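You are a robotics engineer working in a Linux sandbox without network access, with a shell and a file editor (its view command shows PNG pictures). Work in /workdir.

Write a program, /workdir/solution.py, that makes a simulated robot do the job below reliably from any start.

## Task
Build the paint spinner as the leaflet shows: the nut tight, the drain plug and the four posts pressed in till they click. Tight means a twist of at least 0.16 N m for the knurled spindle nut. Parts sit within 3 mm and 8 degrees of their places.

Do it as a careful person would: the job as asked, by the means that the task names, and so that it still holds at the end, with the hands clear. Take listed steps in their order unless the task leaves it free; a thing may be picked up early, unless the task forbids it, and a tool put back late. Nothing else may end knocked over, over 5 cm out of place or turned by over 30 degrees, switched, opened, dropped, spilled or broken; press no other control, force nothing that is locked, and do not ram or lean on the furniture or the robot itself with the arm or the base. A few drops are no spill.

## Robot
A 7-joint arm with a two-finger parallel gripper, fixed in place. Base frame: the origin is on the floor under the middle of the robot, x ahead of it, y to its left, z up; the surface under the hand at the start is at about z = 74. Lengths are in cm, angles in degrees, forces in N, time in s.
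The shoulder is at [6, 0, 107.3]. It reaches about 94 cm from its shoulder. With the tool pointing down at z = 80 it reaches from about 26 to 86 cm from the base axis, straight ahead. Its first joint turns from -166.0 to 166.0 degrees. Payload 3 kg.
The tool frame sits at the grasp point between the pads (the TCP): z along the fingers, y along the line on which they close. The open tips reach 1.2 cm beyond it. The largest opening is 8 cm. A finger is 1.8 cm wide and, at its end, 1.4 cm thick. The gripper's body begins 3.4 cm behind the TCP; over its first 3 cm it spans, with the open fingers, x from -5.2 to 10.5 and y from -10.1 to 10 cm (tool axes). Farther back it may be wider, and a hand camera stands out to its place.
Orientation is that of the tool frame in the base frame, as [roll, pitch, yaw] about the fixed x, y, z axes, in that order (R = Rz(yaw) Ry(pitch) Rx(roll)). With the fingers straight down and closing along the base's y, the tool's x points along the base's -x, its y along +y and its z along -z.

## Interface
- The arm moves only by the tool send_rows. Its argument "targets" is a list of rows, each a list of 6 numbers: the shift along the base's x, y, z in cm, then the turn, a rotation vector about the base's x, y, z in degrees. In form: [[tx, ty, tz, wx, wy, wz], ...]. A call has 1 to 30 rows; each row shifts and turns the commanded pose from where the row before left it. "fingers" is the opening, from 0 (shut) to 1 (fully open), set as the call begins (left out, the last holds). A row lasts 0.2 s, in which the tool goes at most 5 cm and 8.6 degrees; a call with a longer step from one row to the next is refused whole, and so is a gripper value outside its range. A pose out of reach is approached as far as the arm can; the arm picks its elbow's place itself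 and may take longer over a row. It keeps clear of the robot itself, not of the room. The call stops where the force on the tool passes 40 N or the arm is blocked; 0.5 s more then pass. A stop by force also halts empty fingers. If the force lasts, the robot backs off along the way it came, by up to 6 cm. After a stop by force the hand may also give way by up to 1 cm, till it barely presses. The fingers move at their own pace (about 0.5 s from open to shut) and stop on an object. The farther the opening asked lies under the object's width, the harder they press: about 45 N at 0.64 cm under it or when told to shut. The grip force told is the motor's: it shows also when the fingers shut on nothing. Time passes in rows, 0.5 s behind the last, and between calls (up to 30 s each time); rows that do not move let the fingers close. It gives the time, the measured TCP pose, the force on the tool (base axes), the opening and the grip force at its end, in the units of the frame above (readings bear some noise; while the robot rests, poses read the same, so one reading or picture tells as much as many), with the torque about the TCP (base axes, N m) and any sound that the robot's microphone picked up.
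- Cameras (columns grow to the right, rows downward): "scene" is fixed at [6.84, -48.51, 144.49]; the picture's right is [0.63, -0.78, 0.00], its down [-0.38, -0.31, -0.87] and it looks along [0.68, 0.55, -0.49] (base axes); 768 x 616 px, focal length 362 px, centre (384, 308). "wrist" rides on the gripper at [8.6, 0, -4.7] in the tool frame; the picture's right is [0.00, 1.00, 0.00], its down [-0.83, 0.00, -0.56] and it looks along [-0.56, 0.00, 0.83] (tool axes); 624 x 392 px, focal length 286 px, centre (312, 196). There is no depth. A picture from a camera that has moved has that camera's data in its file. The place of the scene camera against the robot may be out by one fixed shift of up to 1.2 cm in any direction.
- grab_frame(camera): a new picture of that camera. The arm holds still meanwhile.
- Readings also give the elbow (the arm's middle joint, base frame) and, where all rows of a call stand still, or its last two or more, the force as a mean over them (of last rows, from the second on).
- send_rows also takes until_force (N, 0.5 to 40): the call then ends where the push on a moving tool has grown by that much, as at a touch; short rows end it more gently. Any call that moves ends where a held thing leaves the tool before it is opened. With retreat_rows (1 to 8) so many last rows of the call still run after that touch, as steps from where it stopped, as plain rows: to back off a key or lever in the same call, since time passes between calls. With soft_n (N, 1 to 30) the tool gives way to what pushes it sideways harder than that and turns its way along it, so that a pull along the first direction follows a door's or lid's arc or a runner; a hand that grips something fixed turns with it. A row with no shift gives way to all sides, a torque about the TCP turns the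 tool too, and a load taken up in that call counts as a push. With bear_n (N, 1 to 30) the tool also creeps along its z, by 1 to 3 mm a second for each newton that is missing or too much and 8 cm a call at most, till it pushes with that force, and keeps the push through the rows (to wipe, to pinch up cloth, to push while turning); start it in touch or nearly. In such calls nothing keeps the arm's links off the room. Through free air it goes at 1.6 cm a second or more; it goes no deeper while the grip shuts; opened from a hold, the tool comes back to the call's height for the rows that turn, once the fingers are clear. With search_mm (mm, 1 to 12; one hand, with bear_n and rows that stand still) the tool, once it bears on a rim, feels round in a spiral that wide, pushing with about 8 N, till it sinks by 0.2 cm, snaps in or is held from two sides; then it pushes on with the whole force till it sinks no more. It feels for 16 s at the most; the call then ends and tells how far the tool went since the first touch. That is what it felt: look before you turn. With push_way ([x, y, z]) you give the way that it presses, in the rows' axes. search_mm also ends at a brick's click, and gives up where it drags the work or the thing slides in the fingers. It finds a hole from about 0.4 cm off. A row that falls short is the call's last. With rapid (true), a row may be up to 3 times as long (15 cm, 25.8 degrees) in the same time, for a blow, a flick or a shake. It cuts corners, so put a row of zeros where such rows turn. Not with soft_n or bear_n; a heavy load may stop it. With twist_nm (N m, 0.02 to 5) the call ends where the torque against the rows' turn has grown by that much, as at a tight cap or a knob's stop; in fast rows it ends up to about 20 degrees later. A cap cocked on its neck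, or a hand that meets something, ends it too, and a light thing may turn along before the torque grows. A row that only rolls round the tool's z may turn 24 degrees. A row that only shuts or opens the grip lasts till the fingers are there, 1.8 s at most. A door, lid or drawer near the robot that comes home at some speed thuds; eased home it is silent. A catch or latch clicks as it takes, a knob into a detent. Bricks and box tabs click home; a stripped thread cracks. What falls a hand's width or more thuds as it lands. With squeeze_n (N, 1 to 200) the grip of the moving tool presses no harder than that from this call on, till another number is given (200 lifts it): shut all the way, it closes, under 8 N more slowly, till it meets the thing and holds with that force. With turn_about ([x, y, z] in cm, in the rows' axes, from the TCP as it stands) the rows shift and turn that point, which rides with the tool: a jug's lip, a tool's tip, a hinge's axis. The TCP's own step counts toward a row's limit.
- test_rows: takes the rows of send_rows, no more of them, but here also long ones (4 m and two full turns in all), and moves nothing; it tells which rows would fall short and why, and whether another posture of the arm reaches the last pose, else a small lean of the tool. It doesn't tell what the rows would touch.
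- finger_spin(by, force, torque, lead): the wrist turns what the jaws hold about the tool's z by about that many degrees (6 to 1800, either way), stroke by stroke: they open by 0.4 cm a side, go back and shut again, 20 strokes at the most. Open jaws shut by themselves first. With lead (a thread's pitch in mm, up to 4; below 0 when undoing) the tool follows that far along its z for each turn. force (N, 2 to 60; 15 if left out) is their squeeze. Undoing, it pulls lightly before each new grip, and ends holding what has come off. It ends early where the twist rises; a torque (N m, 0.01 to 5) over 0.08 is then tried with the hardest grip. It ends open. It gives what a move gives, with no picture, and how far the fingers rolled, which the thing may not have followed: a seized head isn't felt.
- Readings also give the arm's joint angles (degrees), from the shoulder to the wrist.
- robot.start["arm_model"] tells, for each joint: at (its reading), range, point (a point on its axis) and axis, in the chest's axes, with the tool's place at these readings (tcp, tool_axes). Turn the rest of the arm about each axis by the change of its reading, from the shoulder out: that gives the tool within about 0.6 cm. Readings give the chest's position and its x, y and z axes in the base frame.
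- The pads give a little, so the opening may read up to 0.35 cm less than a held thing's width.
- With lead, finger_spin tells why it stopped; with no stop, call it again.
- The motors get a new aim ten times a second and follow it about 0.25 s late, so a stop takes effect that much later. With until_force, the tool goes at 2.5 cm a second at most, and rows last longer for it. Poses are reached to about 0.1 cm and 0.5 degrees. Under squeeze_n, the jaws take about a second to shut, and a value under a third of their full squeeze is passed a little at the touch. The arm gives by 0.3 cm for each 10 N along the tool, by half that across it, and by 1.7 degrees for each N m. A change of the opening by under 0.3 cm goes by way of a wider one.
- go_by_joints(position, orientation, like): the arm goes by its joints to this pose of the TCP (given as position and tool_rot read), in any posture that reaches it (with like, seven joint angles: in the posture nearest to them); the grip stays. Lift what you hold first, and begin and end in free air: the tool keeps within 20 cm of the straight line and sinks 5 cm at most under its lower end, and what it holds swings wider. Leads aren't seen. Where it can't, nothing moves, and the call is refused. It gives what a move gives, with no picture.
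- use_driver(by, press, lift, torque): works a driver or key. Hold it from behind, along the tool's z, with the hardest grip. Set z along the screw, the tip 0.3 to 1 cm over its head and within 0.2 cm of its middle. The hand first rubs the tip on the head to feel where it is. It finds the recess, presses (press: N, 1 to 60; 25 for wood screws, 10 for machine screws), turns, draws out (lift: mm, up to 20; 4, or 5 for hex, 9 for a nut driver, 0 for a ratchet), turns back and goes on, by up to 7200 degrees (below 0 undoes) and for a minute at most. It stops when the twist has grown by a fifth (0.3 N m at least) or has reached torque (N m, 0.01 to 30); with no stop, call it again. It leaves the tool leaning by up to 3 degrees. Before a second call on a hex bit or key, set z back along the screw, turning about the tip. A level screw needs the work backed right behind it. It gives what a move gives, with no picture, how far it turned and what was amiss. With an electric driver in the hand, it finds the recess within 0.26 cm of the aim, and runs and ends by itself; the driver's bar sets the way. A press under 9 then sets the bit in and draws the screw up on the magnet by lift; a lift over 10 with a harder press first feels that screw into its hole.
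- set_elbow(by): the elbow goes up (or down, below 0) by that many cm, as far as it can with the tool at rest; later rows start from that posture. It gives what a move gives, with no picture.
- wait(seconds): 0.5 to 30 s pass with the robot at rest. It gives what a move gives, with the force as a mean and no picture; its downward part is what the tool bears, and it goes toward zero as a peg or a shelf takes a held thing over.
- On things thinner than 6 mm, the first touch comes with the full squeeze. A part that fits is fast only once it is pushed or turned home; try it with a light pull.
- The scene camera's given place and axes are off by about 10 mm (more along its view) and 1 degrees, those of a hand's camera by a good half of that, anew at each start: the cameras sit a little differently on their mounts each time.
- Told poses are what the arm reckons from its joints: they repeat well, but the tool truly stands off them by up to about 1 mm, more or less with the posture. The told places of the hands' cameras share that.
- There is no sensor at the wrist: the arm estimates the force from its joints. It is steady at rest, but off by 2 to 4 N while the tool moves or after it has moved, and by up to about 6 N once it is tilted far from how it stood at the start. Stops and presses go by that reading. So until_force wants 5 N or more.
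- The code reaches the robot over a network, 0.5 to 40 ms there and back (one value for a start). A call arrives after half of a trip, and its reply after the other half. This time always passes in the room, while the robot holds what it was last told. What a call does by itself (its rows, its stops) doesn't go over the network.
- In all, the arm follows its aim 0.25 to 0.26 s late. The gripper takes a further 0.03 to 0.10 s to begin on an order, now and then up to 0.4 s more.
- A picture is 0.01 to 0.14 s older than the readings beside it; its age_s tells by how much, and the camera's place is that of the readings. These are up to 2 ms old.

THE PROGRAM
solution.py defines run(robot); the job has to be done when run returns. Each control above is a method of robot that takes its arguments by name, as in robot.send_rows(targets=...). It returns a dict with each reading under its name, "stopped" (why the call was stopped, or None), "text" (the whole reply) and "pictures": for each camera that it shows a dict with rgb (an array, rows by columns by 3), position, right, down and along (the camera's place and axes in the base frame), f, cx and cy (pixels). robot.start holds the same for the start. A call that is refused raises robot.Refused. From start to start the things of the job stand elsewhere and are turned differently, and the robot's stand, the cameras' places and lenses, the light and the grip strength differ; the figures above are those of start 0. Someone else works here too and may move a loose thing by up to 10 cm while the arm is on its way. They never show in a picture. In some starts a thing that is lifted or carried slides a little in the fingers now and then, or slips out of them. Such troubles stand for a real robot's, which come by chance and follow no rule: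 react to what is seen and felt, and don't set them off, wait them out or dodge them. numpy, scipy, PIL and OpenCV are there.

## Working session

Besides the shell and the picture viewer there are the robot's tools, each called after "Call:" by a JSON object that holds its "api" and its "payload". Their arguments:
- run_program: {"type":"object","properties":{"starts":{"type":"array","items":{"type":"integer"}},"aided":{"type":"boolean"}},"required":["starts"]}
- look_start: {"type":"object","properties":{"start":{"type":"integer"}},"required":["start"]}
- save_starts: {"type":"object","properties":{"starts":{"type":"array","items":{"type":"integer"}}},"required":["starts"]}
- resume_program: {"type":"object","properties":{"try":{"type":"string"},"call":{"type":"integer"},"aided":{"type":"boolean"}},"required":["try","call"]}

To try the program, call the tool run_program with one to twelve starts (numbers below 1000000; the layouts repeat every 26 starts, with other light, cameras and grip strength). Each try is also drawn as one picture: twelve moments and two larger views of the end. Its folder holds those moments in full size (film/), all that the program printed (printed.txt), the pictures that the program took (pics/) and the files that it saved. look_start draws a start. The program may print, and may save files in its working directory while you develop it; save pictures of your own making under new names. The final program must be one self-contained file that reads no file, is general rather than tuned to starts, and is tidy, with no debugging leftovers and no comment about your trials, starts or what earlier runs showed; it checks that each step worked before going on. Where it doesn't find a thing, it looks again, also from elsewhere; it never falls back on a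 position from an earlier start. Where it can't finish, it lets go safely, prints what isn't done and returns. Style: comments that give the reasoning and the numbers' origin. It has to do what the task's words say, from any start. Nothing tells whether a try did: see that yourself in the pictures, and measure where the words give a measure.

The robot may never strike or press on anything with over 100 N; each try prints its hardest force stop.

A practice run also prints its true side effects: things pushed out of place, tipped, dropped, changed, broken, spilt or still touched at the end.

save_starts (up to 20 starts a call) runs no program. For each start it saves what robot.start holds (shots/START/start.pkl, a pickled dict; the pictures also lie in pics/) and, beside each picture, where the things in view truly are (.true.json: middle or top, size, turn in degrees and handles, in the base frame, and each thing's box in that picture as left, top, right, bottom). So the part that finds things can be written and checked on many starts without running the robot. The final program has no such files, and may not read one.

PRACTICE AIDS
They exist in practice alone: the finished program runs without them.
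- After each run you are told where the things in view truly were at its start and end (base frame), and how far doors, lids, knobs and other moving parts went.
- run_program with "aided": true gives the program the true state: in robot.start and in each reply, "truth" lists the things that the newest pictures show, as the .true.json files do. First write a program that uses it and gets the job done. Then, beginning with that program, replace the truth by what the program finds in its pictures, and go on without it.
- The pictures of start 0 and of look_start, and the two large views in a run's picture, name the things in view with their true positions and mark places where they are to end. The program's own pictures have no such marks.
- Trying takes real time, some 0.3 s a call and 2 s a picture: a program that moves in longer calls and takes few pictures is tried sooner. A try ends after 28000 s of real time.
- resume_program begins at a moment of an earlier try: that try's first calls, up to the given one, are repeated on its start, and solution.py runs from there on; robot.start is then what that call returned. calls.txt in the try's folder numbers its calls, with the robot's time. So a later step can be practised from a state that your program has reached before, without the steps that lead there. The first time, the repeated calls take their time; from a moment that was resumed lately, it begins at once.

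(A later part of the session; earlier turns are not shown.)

```bash
cd /workdir && cat src/a_head.py src/h_bench.py
```

```text
"""Builds the paint spinner of the leaflet with a 7-joint arm and its hand camera.

Order (the leaflet's): bowl, drain plug, sleeve, bearing, shield, hub, red arm, yellow arm
across it, washer, nut, and each post into the arm of its own colour.

Things are found by colour, then measured by laying the edges of their known shapes on the
edges in the pictures. The same fit tells how a part sits in the fingers and whether it has
come to sit at its place. Lengths are in cm, angles in degrees, forces in N.
"""
import collections
import contextlib
import copy
import functools
import itertools
import operator

import cv2
import numpy as np
from scipy import ndimage
from scipy.spatial import cKDTree
from scipy.spatial.transform import Rotation
from scipy.stats import qmc

X, Y, Z = np.eye(3)
LEVEL = X + Y  # as a factor, it takes the height out of a vector
first = operator.itemgetter(0)


# ---------------------------------------------------------------- geometry

def turn(vector):
    """The matrix of a rotation vector."""
    return cv2.Rodrigues(np.radians(np.asarray(vector, float)))[0]


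def turn_of(matrix):
    return Rotation.from_matrix(matrix).as_rotvec(degrees=True)


def length(v):
    return np.linalg.norm(v, axis=-1)


def unit(v):
    v = np.asarray(v, float)
    return v / np.maximum(length(v), 1e-9)[..., None]


def heading(v):
    return np.degrees(np.arctan2(v[1], v[0]))


def toward(angle):
    return turn(Z * angle)[:, 0]


def wrap(angle, period=360):
    return (angle + period / 2) % period - period / 2


def angle_between(a, b):
    return np.degrees(np.arctan2(length(np.cross(a, b)), np.dot(a, b)))


def swing(a, b):
    """The smallest rotation that takes direction a to direction b."""
    axis = np.cross(a, b)
    if length(axis) < 1e-9:
        axis = np.cross(a, X if abs(a[0]) < 0.9 else Y)
    return turn(unit(axis) * angle_between(a, b))


class Pose:
    """A frame: its origin p, and its axes as the columns of R."""

    def __init__(self, p=(0, 0, 0), R=np.eye(3)):
        self.p, self.R = np.array(p, float), np.array(R, float)

    def __matmul__(self, other):
        return Pose(self.out(other.p), self.R @ other.R)

    def out(self, points):
        return np.asarray(points) @ self.R.T + self.p

    def into(self, points):
        return (np.asarray(points) - self.p) @ self.R

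    def inverse(self):
        return Pose(-self.p @ self.R, self.R.T)

    def shifted(self, by):
        return Pose(self.p + by, self.R)

    def at_height(self, z):
        return Pose([*self.p[:2], z], self.R)

    @property
    def axis(self):
        return self.R[:, 2]

    @property
    def tilt(self):
        return angle_between(self.axis, Z)

    @property
    def yaw(self):
        return heading(self.R[:, 0])


def ring(radius, count):
    angles = np.linspace(0, 2 * np.pi, count, endpoint=False)
    return np.c_[np.cos(angles), np.sin(angles), np.zeros(count)] * radius


def lattice(*axes):
    return np.stack(np.meshgrid(*axes, indexing="ij"), -1)


def without(things, *left_out):
    return [thing for thing in things if thing not in left_out]


def upright(p, yaw=0.0):
    return Pose(p, turn(Z * yaw))


# ---------------------------------------------------------------- the table and what is on it

# Large and bright things are looked for first, since each one found explains pixels away.
PARTS = ("bowl", "red arm", "yellow arm", "shield", "hub", "plug", "sleeve", "nut",
         "red post", "red post", "yellow post", "yellow post", "bearing", "washer")
AREA = lattice(np.arange(-15, 115, 0.4), np.arange(-105, 105, 0.4), [TABLE])[:, :, 0]
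# The sides from which a thing is looked at, as (yaw from its bearing, lean).
TWO_SIDES = ((-45, -10), (45, -10))
THREE_SIDES = ((-60, -10), (0, -10), (60, -10))
ALL_SIDES = ((-90, 10), (-45, -20), (0, 0), (45, 15), (90, -20), (140, -20))
LENS_SPREAD = 0.8  # about how far the camera may be off on its mount, in cm and in degrees
# The heights of the faces that a fallen part may come to lie on.
LEDGES = {"foot": 1.88, "bowl": BOWL_FLOOR, **{kind: SHAPES[kind].height for kind in ("rack", "red arm", "yellow arm")}}
HEADROOM = 5.5  # over the table, on every way: no loose part is as tall, wherever it has been put


class Bench:
    """What is known to be on the table, and the hand's ways above it."""

    def __init__(self, robot):
        self.arm = Arm(robot)
        self.fixtures, self.built, self.loose = [], [], []
        self.shunned = []  # spots that look free, but have proved awkward
        self.missing, self.vain_searches = [Thing(kind) for kind in PARTS], 0
        self.foot = self.table = self.back = self.held = self.grip = self.held_width = None

    def others(self, *things):
        return without(self.fixtures + self.built + self.loose, self.held, *things)

    def fitted(self, kind):
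        return [thing for thing in self.built if thing.kind == kind]

    def obstacles(self, *left_out):
        return Obstacles(self.others(*left_out), self.arm.lens)

    def lose(self, part):
        if part in self.loose:
            self.loose.remove(part)
            self.missing.append(part)

    def ground(self, points):
        """The points, each set down on the first ledge below it, or else on the table."""
        lowered = np.where(Z > 0, TABLE, points)
        for thing in self.others():
            if thing.kind in LEDGES and thing.pose.tilt < 3:
                level = np.where(Z > 0, thing.pose.p[2] + LEDGES[thing.kind], points)
                over = (thing.shape.gap(thing.pose.into(level - Z * 0.1)) < 0) & (level[..., 2] < points[..., 2])
                lowered = np.where(over[..., None], np.maximum(level, lowered), lowered)
        return lowered

    def place(self, part, pose):
        part.pose = pose
        if part in self.missing:
            self.missing.remove(part)
            self.loose.append(part)

    # ------------------------------------------------------------ moving

    def check_hold(self):
        """Keeps track of the held part, and notices if it has slipped out."""
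        if self.held:
            part = self.held
            part.pose = self.arm.pose @ self.grip.inverse()
            if self.arm.opening < self.held_width / 4:
                self.held = None
                self.lose(part)
                raise Setback(f"the {part.kind} slipped out of the fingers")

    def check_move(self, arrived):
        self.check_hold()
        if not arrived:
            raise Setback(f"the hand did not get through ({self.arm.stopped or 'it fell short'})")

    def is_free(self, tool, obstacles):
        if self.held:
            load = Thing(self.held.kind, tool @ self.grip.inverse())
            if load.lowest < TABLE + HEADROOM or obstacles.gap(load.shape, load.pose) < 1.4:
                return False
        return tool.p[2] - TIP > TABLE + HEADROOM and obstacles.room(tool, FULL_OPENING, 0) > 1

    def free_way(self, goal, step):
        """The poses from above the hand to above the goal, each raised till it is free.

        A load is kept as low as that allows, so that it wouldn't fall far.
        """
        obstacles, way, heights = self.obstacles(), [self.arm.aim, *sweep(self.arm.aim, goal, step)], []
        for pose in way:
            levels = np.arange(max(TABLE + HEADROOM, 0 if self.held else pose.p[2]), TABLE + 60)
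            heights.append(next((z for z in levels if self.is_free(pose.at_height(z), obstacles)), None))
        if None in heights:
            raise Setback("there is no free way for the hand")
        return [pose.at_height(z) for pose, z in zip(way, ndimage.maximum_filter1d(heights, 3))]

    def travel(self, goal):
        """Goes to a pose in free air. Empty fingers open on the way, out of the camera's sight."""
        arm, step = self.arm, 1.8 if self.held else 3.5
        start, *way = self.free_way(goal, step)
        if start.p[2] > arm.aim.p[2]:
            self.check_move(arm.follow([start], step / 1.5))
        for k in range(0, len(way), 10):
            self.check_move(arm.follow(way[k:k + 10], 1.3 * step, **({} if self.held else {"fingers": 1.0})))
            arm.square_up(12)
        if length(goal.p - arm.aim.p) > 0.01:
            self.check_move(arm.follow([goal], step / 1.5))
        arm.settle(goal, 0.17)

    # ------------------------------------------------------------ looking

    def look(self):
        """Takes a picture, and notices any loose part that ought to show in it but doesn't."""
        view = self.arm.look()
        for part in without(self.loose, self.held):
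            share, visible = colour_support(part, [view], self.fixtures + self.built + self.loose)
            if visible > 0.7 and share < 0.2 and length(part.centre - view.camera.p) < 40:
                self.lose(part)
        return view

    def views_of(self, point, distance, sides):
        """Pictures of the point from the given sides, or from as near to each as the hand can go."""
        obstacles, views = self.obstacles(), []
        for yaw, lean in sides if to_polar(self.arm.aim)[5] < 0 else sides[::-1]:
            options = (viewpoint(point, bearing_of(point) + yaw * share, lean + extra, distance + farther)
                       for share in (1, 0.6, 0.3) for farther in (0, 4, 8) for extra in (0, 10, -10, 20, 30))
            pose = next((pose for pose in options if strain(pose) < 1.5 and self.is_free(pose, obstacles)), None)
            if pose:
                self.travel(pose)
                views.append(self.look())
        if not views:
            raise Setback("the camera can't be brought to the place")
        return views

    def views_along(self, bearings, distance, height, lean):
        """Pictures with the camera on an arc round the robot, taken from the nearer end on."""
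        views = []
        for bearing in sorted(bearings, reverse=bool(bearing_of(self.arm.aim.p) > np.mean(bearings))):
            R = hand_turn(bearing, lean)
            self.travel(Pose(around(bearing, distance, TABLE + height) - R @ MOUNT.p, R))
            views.append(self.look())
        return views

    def views_of_table(self, again):
        """Two arcs of overlapping pictures over the table; a little elsewhere each time again."""
        bearings = heading((AREA[self.table & (abs(range_of(AREA) - 75) < 1)] - SHOULDER).T)
        low, high = np.percentile(bearings, (5, 95))
        stops = np.linspace(low, high, int((high - low) / 20) + 2 + again)
        return (self.views_along(stops, 64 - 3 * again, 26, -12)
                + self.views_along((stops[1:] + stops[:-1]) / 2, 45 - 3 * again, 26, -12))

    def measure_foot(self, foot, lens_spread=0):
        """Looks at the foot from all sides, and fits it first by its colour, then by its edges."""
        views, level = self.views_of(foot.pose.p + Z * 9, 22, ALL_SIDES), (3, 3, 0, 0, 0, 0)
        fit([foot], views, level, (100, 30, 10), lens_spread=lens_spread, pair=View.match_patch)
        fit([foot], views, level, (6, 4, 2, 2), self.others(), lens_spread)
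        return views

    def find_foot(self, again):
        """Finds the foot from afar. Measuring it tells how the camera sits on its mount, too."""
        lens = self.arm.lens
        lens.set(np.zeros(6))
        wide = self.views_along(np.linspace(-60, 90, 6 + again), 27 + 3 * again, 33, 0)
        lens.balance(wide)
        coarse = AREA[::3, ::3]
        for spot in Scan(wide, []).spots("foot", coarse, range_of(coarse) < 95)[:1 + again]:
            foot = Thing("foot", Pose(spot))
            close = self.measure_foot(foot, LENS_SPREAD)
            for view in wide + close:
                view.mask_fingers()
            if support(foot, close, []) > FOUND:
                return foot, wide + close
            lens.set(np.zeros(6))
        raise Setback("the foot is not to be seen")

    def survey(self, again):
        """Maps the table: the foot, the leaflet, the wooden stand and the parts."""
        self.built = []
        self.foot, views = self.find_foot(again)
        self.built, self.table = [self.foot], Scan(views, []).table(AREA)
        views += self.views_of_table(again)
        fit([self.foot], views, STANDING, (5, 3, 2), lens_spread=LENS_SPREAD)
        scan = Scan(views, [self.foot])
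        self.table = scan.table(AREA)
        leaflet = scan.leaflet(AREA, self.table)
        _, along, before = np.moveaxis(leaflet.pose.into(AREA), -1, 0)
        self.table &= ((before > 0.5) | (abs(along) > 22)) & (range_of(AREA) < 105)
        rack = Scan(views, [self.foot, leaflet]).find("rack", AREA, self.table)[1]
        if not rack:
            raise Setback("the wooden stand is not to be seen")
        self.back = leaflet.pose.yaw + wrap(rack.pose.yaw - leaflet.pose.yaw, 180)
        self.fixtures = [leaflet, rack] + [Thing(kind, upright(rack.pose.p, self.back) @ at) for kind, at in STAND]
        self.search(views, self.table)
        # Many things at many depths tell the lens's place better than the foot alone.
        standing = [self.foot, rack] + [part for part in self.loose if part.pose.tilt < 0.01]
        fit(standing, views, STANDING, (3, 2), self.others(), lens_spread=LENS_SPREAD)
        for part in without(self.loose, *standing):
            fit([part], views, ANYHOW, (3, 2), self.others())

    def search(self, views, allowed):
        """Looks for the missing parts storey by storey: on the table, in the bowl, on the spinner's arms."""
        storeys = [self.ground(AREA + Z * ceiling) for ceiling in (2, 6, 20)]
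        fresh = np.diff([storey[..., 2] for storey in storeys], axis=0, prepend=0) > 0
        for part in list(self.missing):
            scan = Scan(views, self.others())
            finds = [scan.find(part.kind, storey, new) for storey, new in zip(storeys, fresh & allowed) if new.any()]
            if part.shape.colour == GREY and self.fitted("bowl"):
                finds += [scan.trace(part.kind, storey[new]) for storey, new in zip(storeys[1:], fresh[1:]) if new.any()]
            found = max(finds, key=first, default=(0, None))[1]
            if found:
                self.place(part, found.pose)

    def seek(self, part):
        """Looks for a missing part: round where it last was, then over the whole table, twice."""
        if part.pose.p.any():
            last = np.r_[part.centre[:2], TABLE]
            self.search(self.views_of(last, 30, THREE_SIDES), self.table & (length(AREA - last) < 22))
        for again in (1, 2):
            if part in self.missing:
                self.search(self.views_of_table(again), self.table)
        self.vain_searches = self.vain_searches + 1 if part in self.missing else 0
        if part in self.missing:
            raise Setback(f"the {part.kind} is not to be seen")

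    def inspect(self, part):
        """Measures a loose part from close by."""
        views = self.views_of(part.centre, 16 + part.shape.ball, THREE_SIDES)
        scan = Scan(views, self.others(part))
        self.lose(part)
        score, seen = max(scan.judge(copy.copy(part), part.pose.tilt > 0.01),
                          scan.identify(part.kind, self.ground(part.centre + Z * 0.3)), key=first)
        if score < FOUND:
            raise Setback(f"the {part.kind} is no longer where it was")
        self.place(part, seen.pose)

    def clearance(self, part, points):
        """How far the points are from all else but the part, seen from above."""
        taken = np.vstack([self.obstacles(part).points, *self.shunned])
        return cKDTree(taken[:, :2]).query(points[..., :2])[0]

    def free_spot(self, part):
        """A place on the table, in easy reach and near the part, with room for it and the fingers."""
        inland = ndimage.distance_transform_edt(self.table)[::3, ::3] * length(AREA[1, 0] - AREA[0, 0])
        spots, inland = AREA[::3, ::3][inland > 0], inland[inland > 0]
        room = np.min([self.clearance(part, spots), inland - 5, length(spots - self.foot.pose.p) - 18], 0) - part.shape.ball
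        remote = np.maximum(abs(range_of(spots) - 60) - 8, 0)
        return spots[np.argmax(np.minimum(room, 6) - 0.2 * remote - 0.02 * length(spots - part.centre))]
```

```bash
cd /workdir && cat src/e_find.py src/g_plan.py && cat tmp/mk.sh tmp/drops.py
```

```text
# ---------------------------------------------------------------- finding things

STANDING, ANYHOW = (1, 1, 0, 0, 0, 10), (1, 1, 0.5, 10, 10, 10)  # spreads for fit
FOUND = 0.5  # support: things score 0.6 to 0.95 where they are, look-alikes and shadows under 0.4
GLIMPSED = 0.35  # will do for a thing at the very place where it is expected


class Scan:
    """Several views, read together: a thing has its colour at its place in all that show it."""

    def __init__(self, views, known):
        self.views, self.known = views, list(known)
        self.colours = {view: view.unexplained(known) for view in views}

    def share(self, colours, points):
        """How far the views agree that the points have one of the colours; near views count more."""
        votes, voters = np.zeros((2, *points.shape[:-1]))
        for view in self.views:
            seen, at = view.shows(points)
            colour, weight = self.colours[view][at], seen / np.sum((points - view.camera.p) ** 2, -1)
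            votes += weight * (colour & colours > 0)
            voters += weight * np.where(colour == KNOWN, 0.25, 1)
        return votes / (voters + 1e-4)

    def nearest(self, point):
        """The scan of just those few views that show the point best."""
        near, showing = copy.copy(self), [view for view in self.views if view.shows(point)[0]]
        near.views = sorted(showing, key=lambda view: length(view.camera.p - point))[:5]
        return near

    def spots(self, kind, area, allowed):
        """The likeliest places of the kind's colour on a level lattice, the best first."""
        shape, cell = SHAPES[kind], length(area[1, 0] - area[0, 0])
        share = np.zeros(allowed.shape, np.float32)
        share[allowed] = self.share(shape.colour, area[allowed] + Z * np.clip(shape.height, 0.5, 1.2))
        blur = min(shape.radius * 0.6, 4) / cell
        share = ndimage.gaussian_filter(share, blur) - 0.7 * ndimage.gaussian_filter(share, 3 * blur)
        peaks = (share == ndimage.maximum_filter(share, int(3 * blur) | 1)) & (share > 0.03)
        return area[peaks][np.argsort(-share[peaks])]

    def guesses(self, kind, spot, turns):
        """For each turn, the thing where its body best covers its colour round the spot; best first."""
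        shape = SHAPES[kind]
        cell = 0.2 + shape.ball / 80
        slack = int((0.7 + 0.4 * shape.ball) / cell)
        reach = slack + int((1.1 * shape.ball + 1.2) / cell)
        bodies = [Thing(kind).put(spot, R) for R in turns]
        for thing in bodies:
            # An arm may lie on its rests or on the table; between the two, the fit finds either.
            thing.pose.p[2] += spot[2] - thing.lowest + (0.9 if "arm" in kind and thing.pose.tilt < 1 else 0)
        cells = [np.round((thing.pose.out(np.vstack([shape.body, shape.halo])) - spot) / cell).astype(int)
                 for thing in bodies]
        span = np.arange(-reach, reach + 1)
        volume = spot + cell * lattice(span, span, np.arange(max(c[:, 2].max() for c in cells) + 1))
        share = self.share(shape.colours, volume)
        shifts = square(slack, 1)
        worth = np.r_[np.full(len(shape.body), 1 / len(shape.body)), np.full(len(shape.halo), -1 / len(shape.halo))]
        merits = []
        for thing, own in zip(bodies, cells):
            x, y, z = np.moveaxis(own + shifts[:, None] + [reach, reach, 0], -1, 0)
            merit = (share[x, y, z] * (z >= 0)) @ worth
            thing.pose = thing.pose.shifted(cell * shifts[merit.argmax()])
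            merits.append(merit.max())
        return [bodies[k] for k in np.argsort(merits)[::-1] if merits[k] > 0.15]

    def identify(self, kind, spot):
        """The thing of this kind at the spot, however it lies, with its support."""
        near, best = self.nearest(spot + Z), (0.0, None)
        for odd, turns in enumerate(lies(kind)):
            if not near.views or best[0] > 0.8 or not turns:
                break
            for thing in near.guesses(kind, spot, turns)[:8 if odd else 6 if kind == "hub" else 3]:
                best = max(best, near.judge(thing, odd), key=first)
        if kind in PEGS and best[1] and best[1].pose.tilt > 30:
            # Only the small peg tells which way round a pin lies: try it end for end.
            ends = Pose(Z * (SHAPES[kind].height + PEGS[kind]), turn(X * 180))
            best = max(best, near.judge(Thing(kind, best[1].pose @ ends), True), key=first)
        return best

    def judge(self, thing, odd):
        """Fits the thing, in its usual lie or in an odd one, and scores it."""
        spread = ANYHOW if odd or "arm" in thing.kind else STANDING
        slide(thing, self.views, square(3.5 if thing.kind == "bowl" else 0.8, 0.13), self.known)
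        reaches = (10, 8, 5, 3, 2) if spread is ANYHOW and thing.shape.ball > 4 else (3, 3, 2)
        fit([thing], self.views, spread, reaches, self.known)
        if "arm" in thing.kind:
            faces = thing, Thing(thing.kind, thing.pose @ thing.shape.flip)
            thing = max(faces, key=lambda face: scale_votes(face, self.views, self.known))
        return support(thing, self.views, self.known) - (self.doubt(thing) if odd else 0), thing

    def doubt(self, thing):
        """An odd lie fits more freely, and counts for less; much less if it is inside something, or leans on air."""
        skin = thing.pose.out(thing.shape.skin)
        gap = min(other.shape.gap(other.pose.into(skin)).min() for other in self.known)
        unpropped = abs(wrap(thing.pose.tilt, 90)) > 12 and gap > 0.5
        return 0.06 + np.clip(max(-gap, TABLE - thing.lowest) - 0.2, 0.2 * unpropped, 0.25)

    def find(self, kind, area, allowed):
        best = FOUND, None
        for spot in self.spots(kind, area, allowed)[:5]:
            best = max(best, self.identify(kind, spot), key=first)
            if best[0] > 0.7:
                break
        return best

    def trace(self, kind, places):
        """Finds a thing at one of the places by its edges alone, as it takes for grey on grey."""
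        near, best = self.nearest(places.mean(0)), (FOUND, None)
        shifts = (places[:, None] + square(0.14, 0.133)).reshape(-1, 3) - places.mean(0)
        for R in itertools.chain(*lies(kind)):
            thing = Thing(kind).put(places.mean(0), R)
            if near.views and abs(wrap(thing.pose.tilt, 180 if kind == "washer" else 90)) < 1:
                thing.pose.p[2] += thing.centre[2] - thing.lowest
                slide(thing, near.views, shifts, [])
                best = max(best, near.judge(thing, thing.pose.tilt > 1), key=first)
            if best[0] > 0.7:
                break
        return best

    def table(self, area):
        """Which points of the lattice lie on the table top, a finger's width from its edge."""
        bare = ndimage.binary_opening(self.share(BARE, area) > 0.5, iterations=8)
        patches = ndimage.label(bare)[0]
        largest = np.argwhere(patches == np.bincount(patches[bare], minlength=1).argmax())
        top = np.zeros(bare.shape, np.uint8)
        cv2.fillConvexPoly(top, cv2.convexHull(np.int32(largest[:, ::-1])), 1)
        return ndimage.binary_erosion(top, iterations=6)

    def leaflet(self, area, table):
        """The leaflet stands where the bare table ends in the longest straight line of white."""
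        area, table = area[::3, ::3], table[::3, ::3]
        white, bare = (np.float32(self.share(colour, area) * table) for colour in (GREY, BARE))
        window = lattice(*[np.arange(-23, 24) * length(area[1, 0] - area[0, 0])] * 2, [0])[:, :, 0]
        merits = []
        for yaw in range(-90, 90, 3):
            behind, along, _ = np.moveaxis(window @ turn(Z * yaw), -1, 0)
            bands = [np.float32((abs(behind - offset) < 1.5) & (abs(along) < 21)) for offset in (1.5, -1.5)]
            merits.append(np.prod([cv2.filter2D(a, -1, b / b.sum()) for a, b in zip((white, bare), bands)], 0))
        k, i, j = np.unravel_index(np.argmax(merits), np.shape(merits))
        R = turn(Z * (3 * k - 90)) @ turn(-Y * 60)  # it leans back by 30 degrees
        sheet = Thing("leaflet").put(area[i, j] + R[:, 0] * 14.85, R)
        fit([sheet], self.views, (2, 2, 0.1, 2, 2, 5), (10, 6, 3))
        return sheet


def lies(kind):
    """The turns in which a thing usually stands, and those in which it may lie or lean."""
    oblong = not np.isscalar(SHAPES[kind].solids[0][0])
    usual = [turn(Z * yaw) for yaw in (range(0, 180, 5) if oblong else range(0, 90, 15) if kind == "hub" else [0])]
    if "arm" in kind:
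        return usual, [R @ turn(X * roll) for R in usual for roll in (-35, 35, 90)]
    if oblong:
        return usual, []
    tilts = (10, 25) if kind == "bowl" else (35, 65, 90) if kind in REVERSIBLE else (35, 65, 90, 120)
    return usual, [turn(X * 180)] + [turn(Z * yaw) @ turn(Y * tilt) for yaw in range(0, 360, 30) for tilt in tilts]


# ---------------------------------------------------------------- room for the hand

# Boxes as (low corner, high corner), measured in pictures of the robot. Those of the hand are in
# the tool's frame and mirrored in y; a finger's y counts from its pad.
FINGER = np.array([[(-0.9, 0, -1), (0.9, 1.45, TIP)], [(-1.05, 0.3, -2), (1.05, 2.1, -0.8)],
                   [(-1.15, 0.9, -3.5), (1.15, 2.7, -1.8)]])
HAND = np.array([[(-2, -10.2, -6), (2, 10.2, -3.45)], [(-2.8, -10.3, -12), (2.8, 10.3, -6)],
                 [(-5.3, -1.8, -9), (0, 1.8, -4.9)], [(0, -0.7, -11), (9, 0.7, -6.5)],
                 [(-4, -9.6, -16.5), (4, 9.6, -11.8)], [(-4.5, -4.5, -21), (4.5, 4.5, -11.5)]])
CAMERA = np.array([[(-1.5, -1.5, -3.5), (1.5, 1.5, 0)]])
WRIST = np.array([[(-5, -5.7, -8), (9, 5.7, 5.2)]])
FOREARM_BOXES = np.array([[(-5.5, -13, -24), (5.5, -4, 5.5)], [(-6, -6, -40), (6, 6, -12)]])
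TIGHTEST, AMPLE = 0.1, 0.7  # room that will just do, and room that leaves no doubt


def box_gap(boxes, points, rounding=0.0):
    """The least distance of the points from the boxes, whose edges are rounded with that radius."""
    points = np.ascontiguousarray(points.T)
    beyond = np.maximum(boxes[:, 0, :, None] - points, points - boxes[:, 1, :, None]) + rounding
    return np.sqrt(np.sum(np.maximum(beyond, 0) ** 2, 1).min(initial=np.inf)) - rounding


def box_bottom(boxes, frame):
    return frame.p[2] + (boxes * frame.R[2]).min(1).sum(-1).min()


class Obstacles:
    """Things as points. Each counts as solid down to the table, so a free pose is free above too."""

    def __init__(self, things, lens):
        self.lens, layers = lens, [np.zeros((0, 3))]
        for thing in things:
            skin = thing.pose.out(thing.shape.skin)
            layers += [skin - Z * drop for drop in np.arange(0, 1 if thing.kind == "leaflet" else 15, 2)]
        points = np.vstack(layers)
        points = points[points[:, 2] > TABLE + 0.1]
        # One point in each small cell will do; the highest, since the hand comes from above.
        points = points[np.argsort(-points[:, 2])]
        self.points = points[np.unique(np.round(points / [0.15, 0.15, 1.5]), axis=0, return_index=True)[1]]
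        self.tree = cKDTree(self.points)

    @functools.lru_cache(maxsize=1)
    def beside(self, tool):
        """The least gap round all but the fingers, and the points near those, in the tool's frame.

        Gaps count for less the less exactly that part of the robot is known.
        """
        near = self.points[self.tree.query_ball_point(tool.out(-Z * 8), 17)]
        camera, arm, gaps = tool @ MOUNT @ self.lens.offset, posture(tool), []
        for boxes, rounding, frame, points, doubt in (
                (HAND, 0.5, tool, near, 1.5), (CAMERA, 0, camera, near, 1.5),
                (WRIST, 3, arm.wrist, self.points, 3), (FOREARM_BOXES, 3, arm.forearm, self.points, 3)):
            bottom = box_bottom(boxes, frame)
            gap = box_gap(boxes, frame.into(points[points[:, 2] > bottom - 1.5 * doubt]), rounding)
            gaps.append(min(bottom - TABLE, gap) / doubt)
        local = tool.into(near[length(near - tool.p) < 9])
        return min(gaps), np.where(Y > 0, abs(local), local)

    def room(self, tool, opening, closed):
        """The least gap round the robot while the fingers go between the two openings."""
        gap, points = self.beside(tool)
        return min(gap, box_gap(FINGER + np.outer([closed, opening], Y) / 2, points))

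    def gap(self, shape, pose):
        return shape.gap(pose.into(self.points)).min(initial=np.inf)

    def covers(self, part):
        """Whether something lies on the part or hangs over it."""
        return any(self.gap(part.shape, part.pose.shifted(Z * lift)) < -0.05 for lift in np.arange(0.6, 5, 0.1))

    def cost(self, tool, opening, closed):
        """How awkward the pose is: 0 if easy, endless if it can't be taken."""
        effort = strain(tool)
        room = self.room(tool, opening, closed) if effort < np.inf else 0
        return effort + 5 * max(AMPLE - room, 0) ** 2 if room >= TIGHTEST else np.inf


# ---------------------------------------------------------------- choosing grips

# Where a part is held: its wall's stretch along its axis, a point in that stretch, and how far
# beyond the TCP that point lies. The fingertips have to stay above what the part is set on.
Hold = collections.namedtuple("Hold", "low high point depth")
HOLDS = {
    "bowl": Hold(2, 5, 3.6, 0),
    "plug": Hold(0.5, 2.7, 2.5, 0.35),
    "sleeve": Hold(0, 1.5, 0.75, 0.45),
    "bearing": Hold(0, 1, 0.5, 0.45),
    "shield": Hold(0, 0.8, 0.4, 0.45),
    "hub": Hold(0, 1.6, 1.2, 0.3),
    "red arm": Hold(0, 0.8, 0.4, 0.85),
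    "yellow arm": Hold(0, 0.8, 0.4, 0.85),
    "washer": Hold(0, 0.2, 0.1, 0.75),
    "nut": Hold(0, 1.4, 0.9, 0.45),
    "red post": Hold(0.7, 4.1, 3.3, 0),
    "yellow post": Hold(0.7, 3.3, 2.6, 0),
}
LEANS = (-2.5, 2.5, *range(-60, 61, 5))
PLAY = 0.9  # how much wider than a part the fingers open

# tool is the hand's pose as it takes the part, and grip is that pose in the part's frame.
Plan = collections.namedtuple("Plan", "cost tool grip width opening")
NO_PLAN = Plan(np.inf, None, None, 0, 0)


def alike(kind, pose):
    """The poses in which the part would be just as it is in this one."""
    step = 180 if "arm" in kind else 90 if kind == "hub" else 10
    if step == 10:
        pose = Pose(pose.p, turn(Z * heading(pose.axis)) @ turn(Y * pose.tilt))
    flips = [Pose()] + [SHAPES[kind].flip] * (kind in REVERSIBLE)
    return [pose @ flip @ upright(0 * Z, spin) for flip in flips for spin in range(0, 360, step)]


def pinches(kind, pose):
    """Where and along what the fingers may close on a part in this pose, with a cost for each."""
    middle, (along, across, axis) = pose.out(Z * HOLDS[kind].point), pose.R.T
    if kind == "bowl":
        return [(middle + BOWL_WALL * across, side * across, 0) for side in (1, -1)]
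    ways = [(middle, turn(axis * spin) @ across, 0) for spin in range(0, 90 if kind == "hub" else 1, 10)]
    if SHAPES[kind].height < 1 and abs(across[2]) > 0.15 and abs(along[2]) < 0.25:
        # A plate that lies aslant can also be held by its edges: good enough to lay it down elsewhere.
        lower_edge = middle - Z * min(abs(across[2]), 0.5) * SHAPES[kind].corners[0][:, 1].max()
        ways.append((lower_edge, unit(np.cross(Z, along)), 0.5 + 2 * abs(across[2])))
    # An arm that lies face down is best taken at one end, and turned over on the other.
    ends = (ARM_HOLE, -ARM_HOLE) if pose.tilt > 160 else ()
    return [(point + off * along, way, cost + 0.3 * abs(off) + 4 * abs(way[2]))
            for off in ((0, 1, -1, 2, -2, 3.5, -3.5, *ends) if "arm" in kind else (0,))
            for point, way, cost in ways if abs(way[2]) < 0.25]


def grips(part):
    """Yields a plan, its surroundings not yet weighed, for each way in which the part can be held."""
    hold, thin, floor = HOLDS[part.kind], is_flat_washer(part), max(part.lowest, TABLE)
    for pose in alike(part.kind, part.pose):
        if part.kind in REVERSIBLE and pose.tilt > 100:
            continue
        wall = np.outer(np.linspace(hold.low, hold.high, 12) - hold.point, pose.axis)
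        for point, across, cost in pinches(part.kind, pose):
            down = unit(across * across[2] - Z)
            plumb = np.c_[np.cross(across, down), across, down]
            width = 0.35 if part.kind == "bowl" else np.ptp(pose.out(part.shape.corners[0]) @ across)
            # The pads have to cover the part's wall, and by more where its weight has leverage.
            margin = 0.1 if thin else 0.25 + 0.016 * length((point - part.centre) * LEVEL)
            for lean, aside in itertools.product(LEANS, (0,) if part.shape.ball > 4 else (0, 0.5, -0.5)):
                R = plumb @ turn(Y * lean)
                tool = Pose(point - R @ [aside, 0, hold.depth], R)
                tips = TIP * -R[2, 2] + 0.9 * abs(R[2, 0]) + (width / 2 + 2) * abs(R[2, 1])
                tool.p[2] = max(tool.p[2], floor + tips + (0.02 if thin else 0.18))
                x, _, z = tool.into(point + wall).T
                if np.min([0.9 - abs(x), TIP - z, z + 1], 0).max() > margin:
                    # Two middling leans, where it is taken and where it is set upright, beat one large one.
                    leans = np.array([abs(lean), np.degrees(np.arccos(np.clip(-tool.axis @ pose.axis, -1, 1)))]) / 80
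                    yield Plan(cost + leans.sum() + 2 * leans @ leans + 2 * abs(aside),
                               tool.shifted(Z * 0.2 * thin), pose.inverse() @ tool, width, width)


def best_target(grip, width, targets, obstacles, limit=np.inf):
    """Of the targets, each a cost and a pose of the part, the cheapest for this grip under the limit."""
    options = []
    for cost, pose in targets:
        tool = pose @ grip
        if tool.axis[2] < 0.1:
            # The wrist's roll costs a little, which keeps the camera on the robot's side.
            options.append((cost + abs(wrap(heading(tool.R[:, 1]) - 90 - bearing_of(tool.p))) / 600, tool, pose))
    best = np.inf, None
    for cost, tool, pose in sorted(options, key=first):
        if cost >= min(limit, best[0]):
            break
        best = min(best, (cost + obstacles.cost(tool, width + PLAY, width), pose), key=first)
    return best


def plan(part, targets_for, obstacles):
    """The best grip in which the part can be both taken and brought to one of that grip's targets."""
    best, endings = NO_PLAN, {}
    if obstacles.covers(part):
        return best
    for cost, tool, grip, width, _ in sorted(grips(part), key=first):
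        if cost >= best.cost:
            break
        key = tuple(np.round(np.r_[grip.p, grip.R.ravel()], 2))
        if cost + endings.get(key, 0) >= best.cost:
            continue
        taking, opening = min((extra + obstacles.cost(tool, width + play, width), width + play)
                              for play, extra in ((2 * PLAY, 0), (PLAY, 0.2), (PLAY / 2, 1)))
        if key not in endings and cost + taking < best.cost:
            endings[key] = best_target(grip, width, targets_for(grip), obstacles, best.cost - cost)[0]
        best = min(best, Plan(cost + taking + endings.get(key, np.inf), tool, grip, width, opening), key=first)
    return best


def resting(kind, spot, grip):
    """Targets on the table: upright, or as nearly so as the hand can come in this grip.

    A pin let go aslant would topple and roll, so it is either stood up or laid flat. The shield, or
    an arm held by its end, may be stood on edge, halfway to being turned over.
    """
    targets, hinge = [], unit(np.cross(grip.axis, -Z) + 1e-6 * Y)
    at_end = abs(grip.p[0]) > ARM_HOLE
    pivot = -X * ARM_END * np.sign(grip.p[0]) * at_end
    for tilt in (0, 90) if kind in PEGS else range(0, 90, 10) if at_end else (*range(0, 190, 10), 95):
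        R = turn(hinge * tilt)
        part = Thing(kind).put((pivot - R @ pivot) * LEVEL, R)
        if at_end or not part.is_on_edge or kind == "shield" and 90 <= tilt <= 100:
            cost = (tilt > 0) + (0 if kind in PEGS else tilt / 15)
            targets += [(cost, upright(spot - Z * part.lowest, yaw) @ part.pose) for yaw in range(0, 360, 20)]
    return targets


cd /workdir; cat src/*.py > tmp/clean.py; python tmp/names.py tmp/clean.py; cat src/*.py tmp/debug.py > solution.py; python -c "import solution"; rm -rf __pycache__; date

# ======== forced drops (dev only)
_travel=Bench.travel; _D=dict(rng=None,done=set())
def _travel2(self,goal):
    if _D['rng'] is None: _D['rng']=np.random.default_rng(int(abs(self.arm.robot.start['pictures']['wrist']['f'])*1000))
    rng=_D['rng']
    if self.held and sys._getframe(1).f_code.co_name=='put_in' and id(self.held) not in _D['done']:
        _D['done'].add(id(self.held))
        if rng.random()<0.45:
            way=self.free_way(goal,1.8)
            if 'post' in self.held.kind: way=[p for p in itertools.takewhile(lambda p:length((p.p-self.foot.pose.p)*LEVEL)>13.5,way)] or way[:1]
            way=way[:rng.integers(len(way))+1]
            self.arm.follow(way[:-3] or way[:1],2.4)
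            self.arm.follow(way[-3:],2.4,fingers=float(min(1,(self.held_width+1.5)/8))); self.arm.open(0)
            _log('!!! DROP',self.held.kind,'from foot %.0f height %.0f'%(length((self.arm.pose.p-self.foot.pose.p)*LEVEL),self.arm.pose.p[2]-74)); self.check_hold()
    return _travel(self,goal)
Bench.travel=_travel2
```

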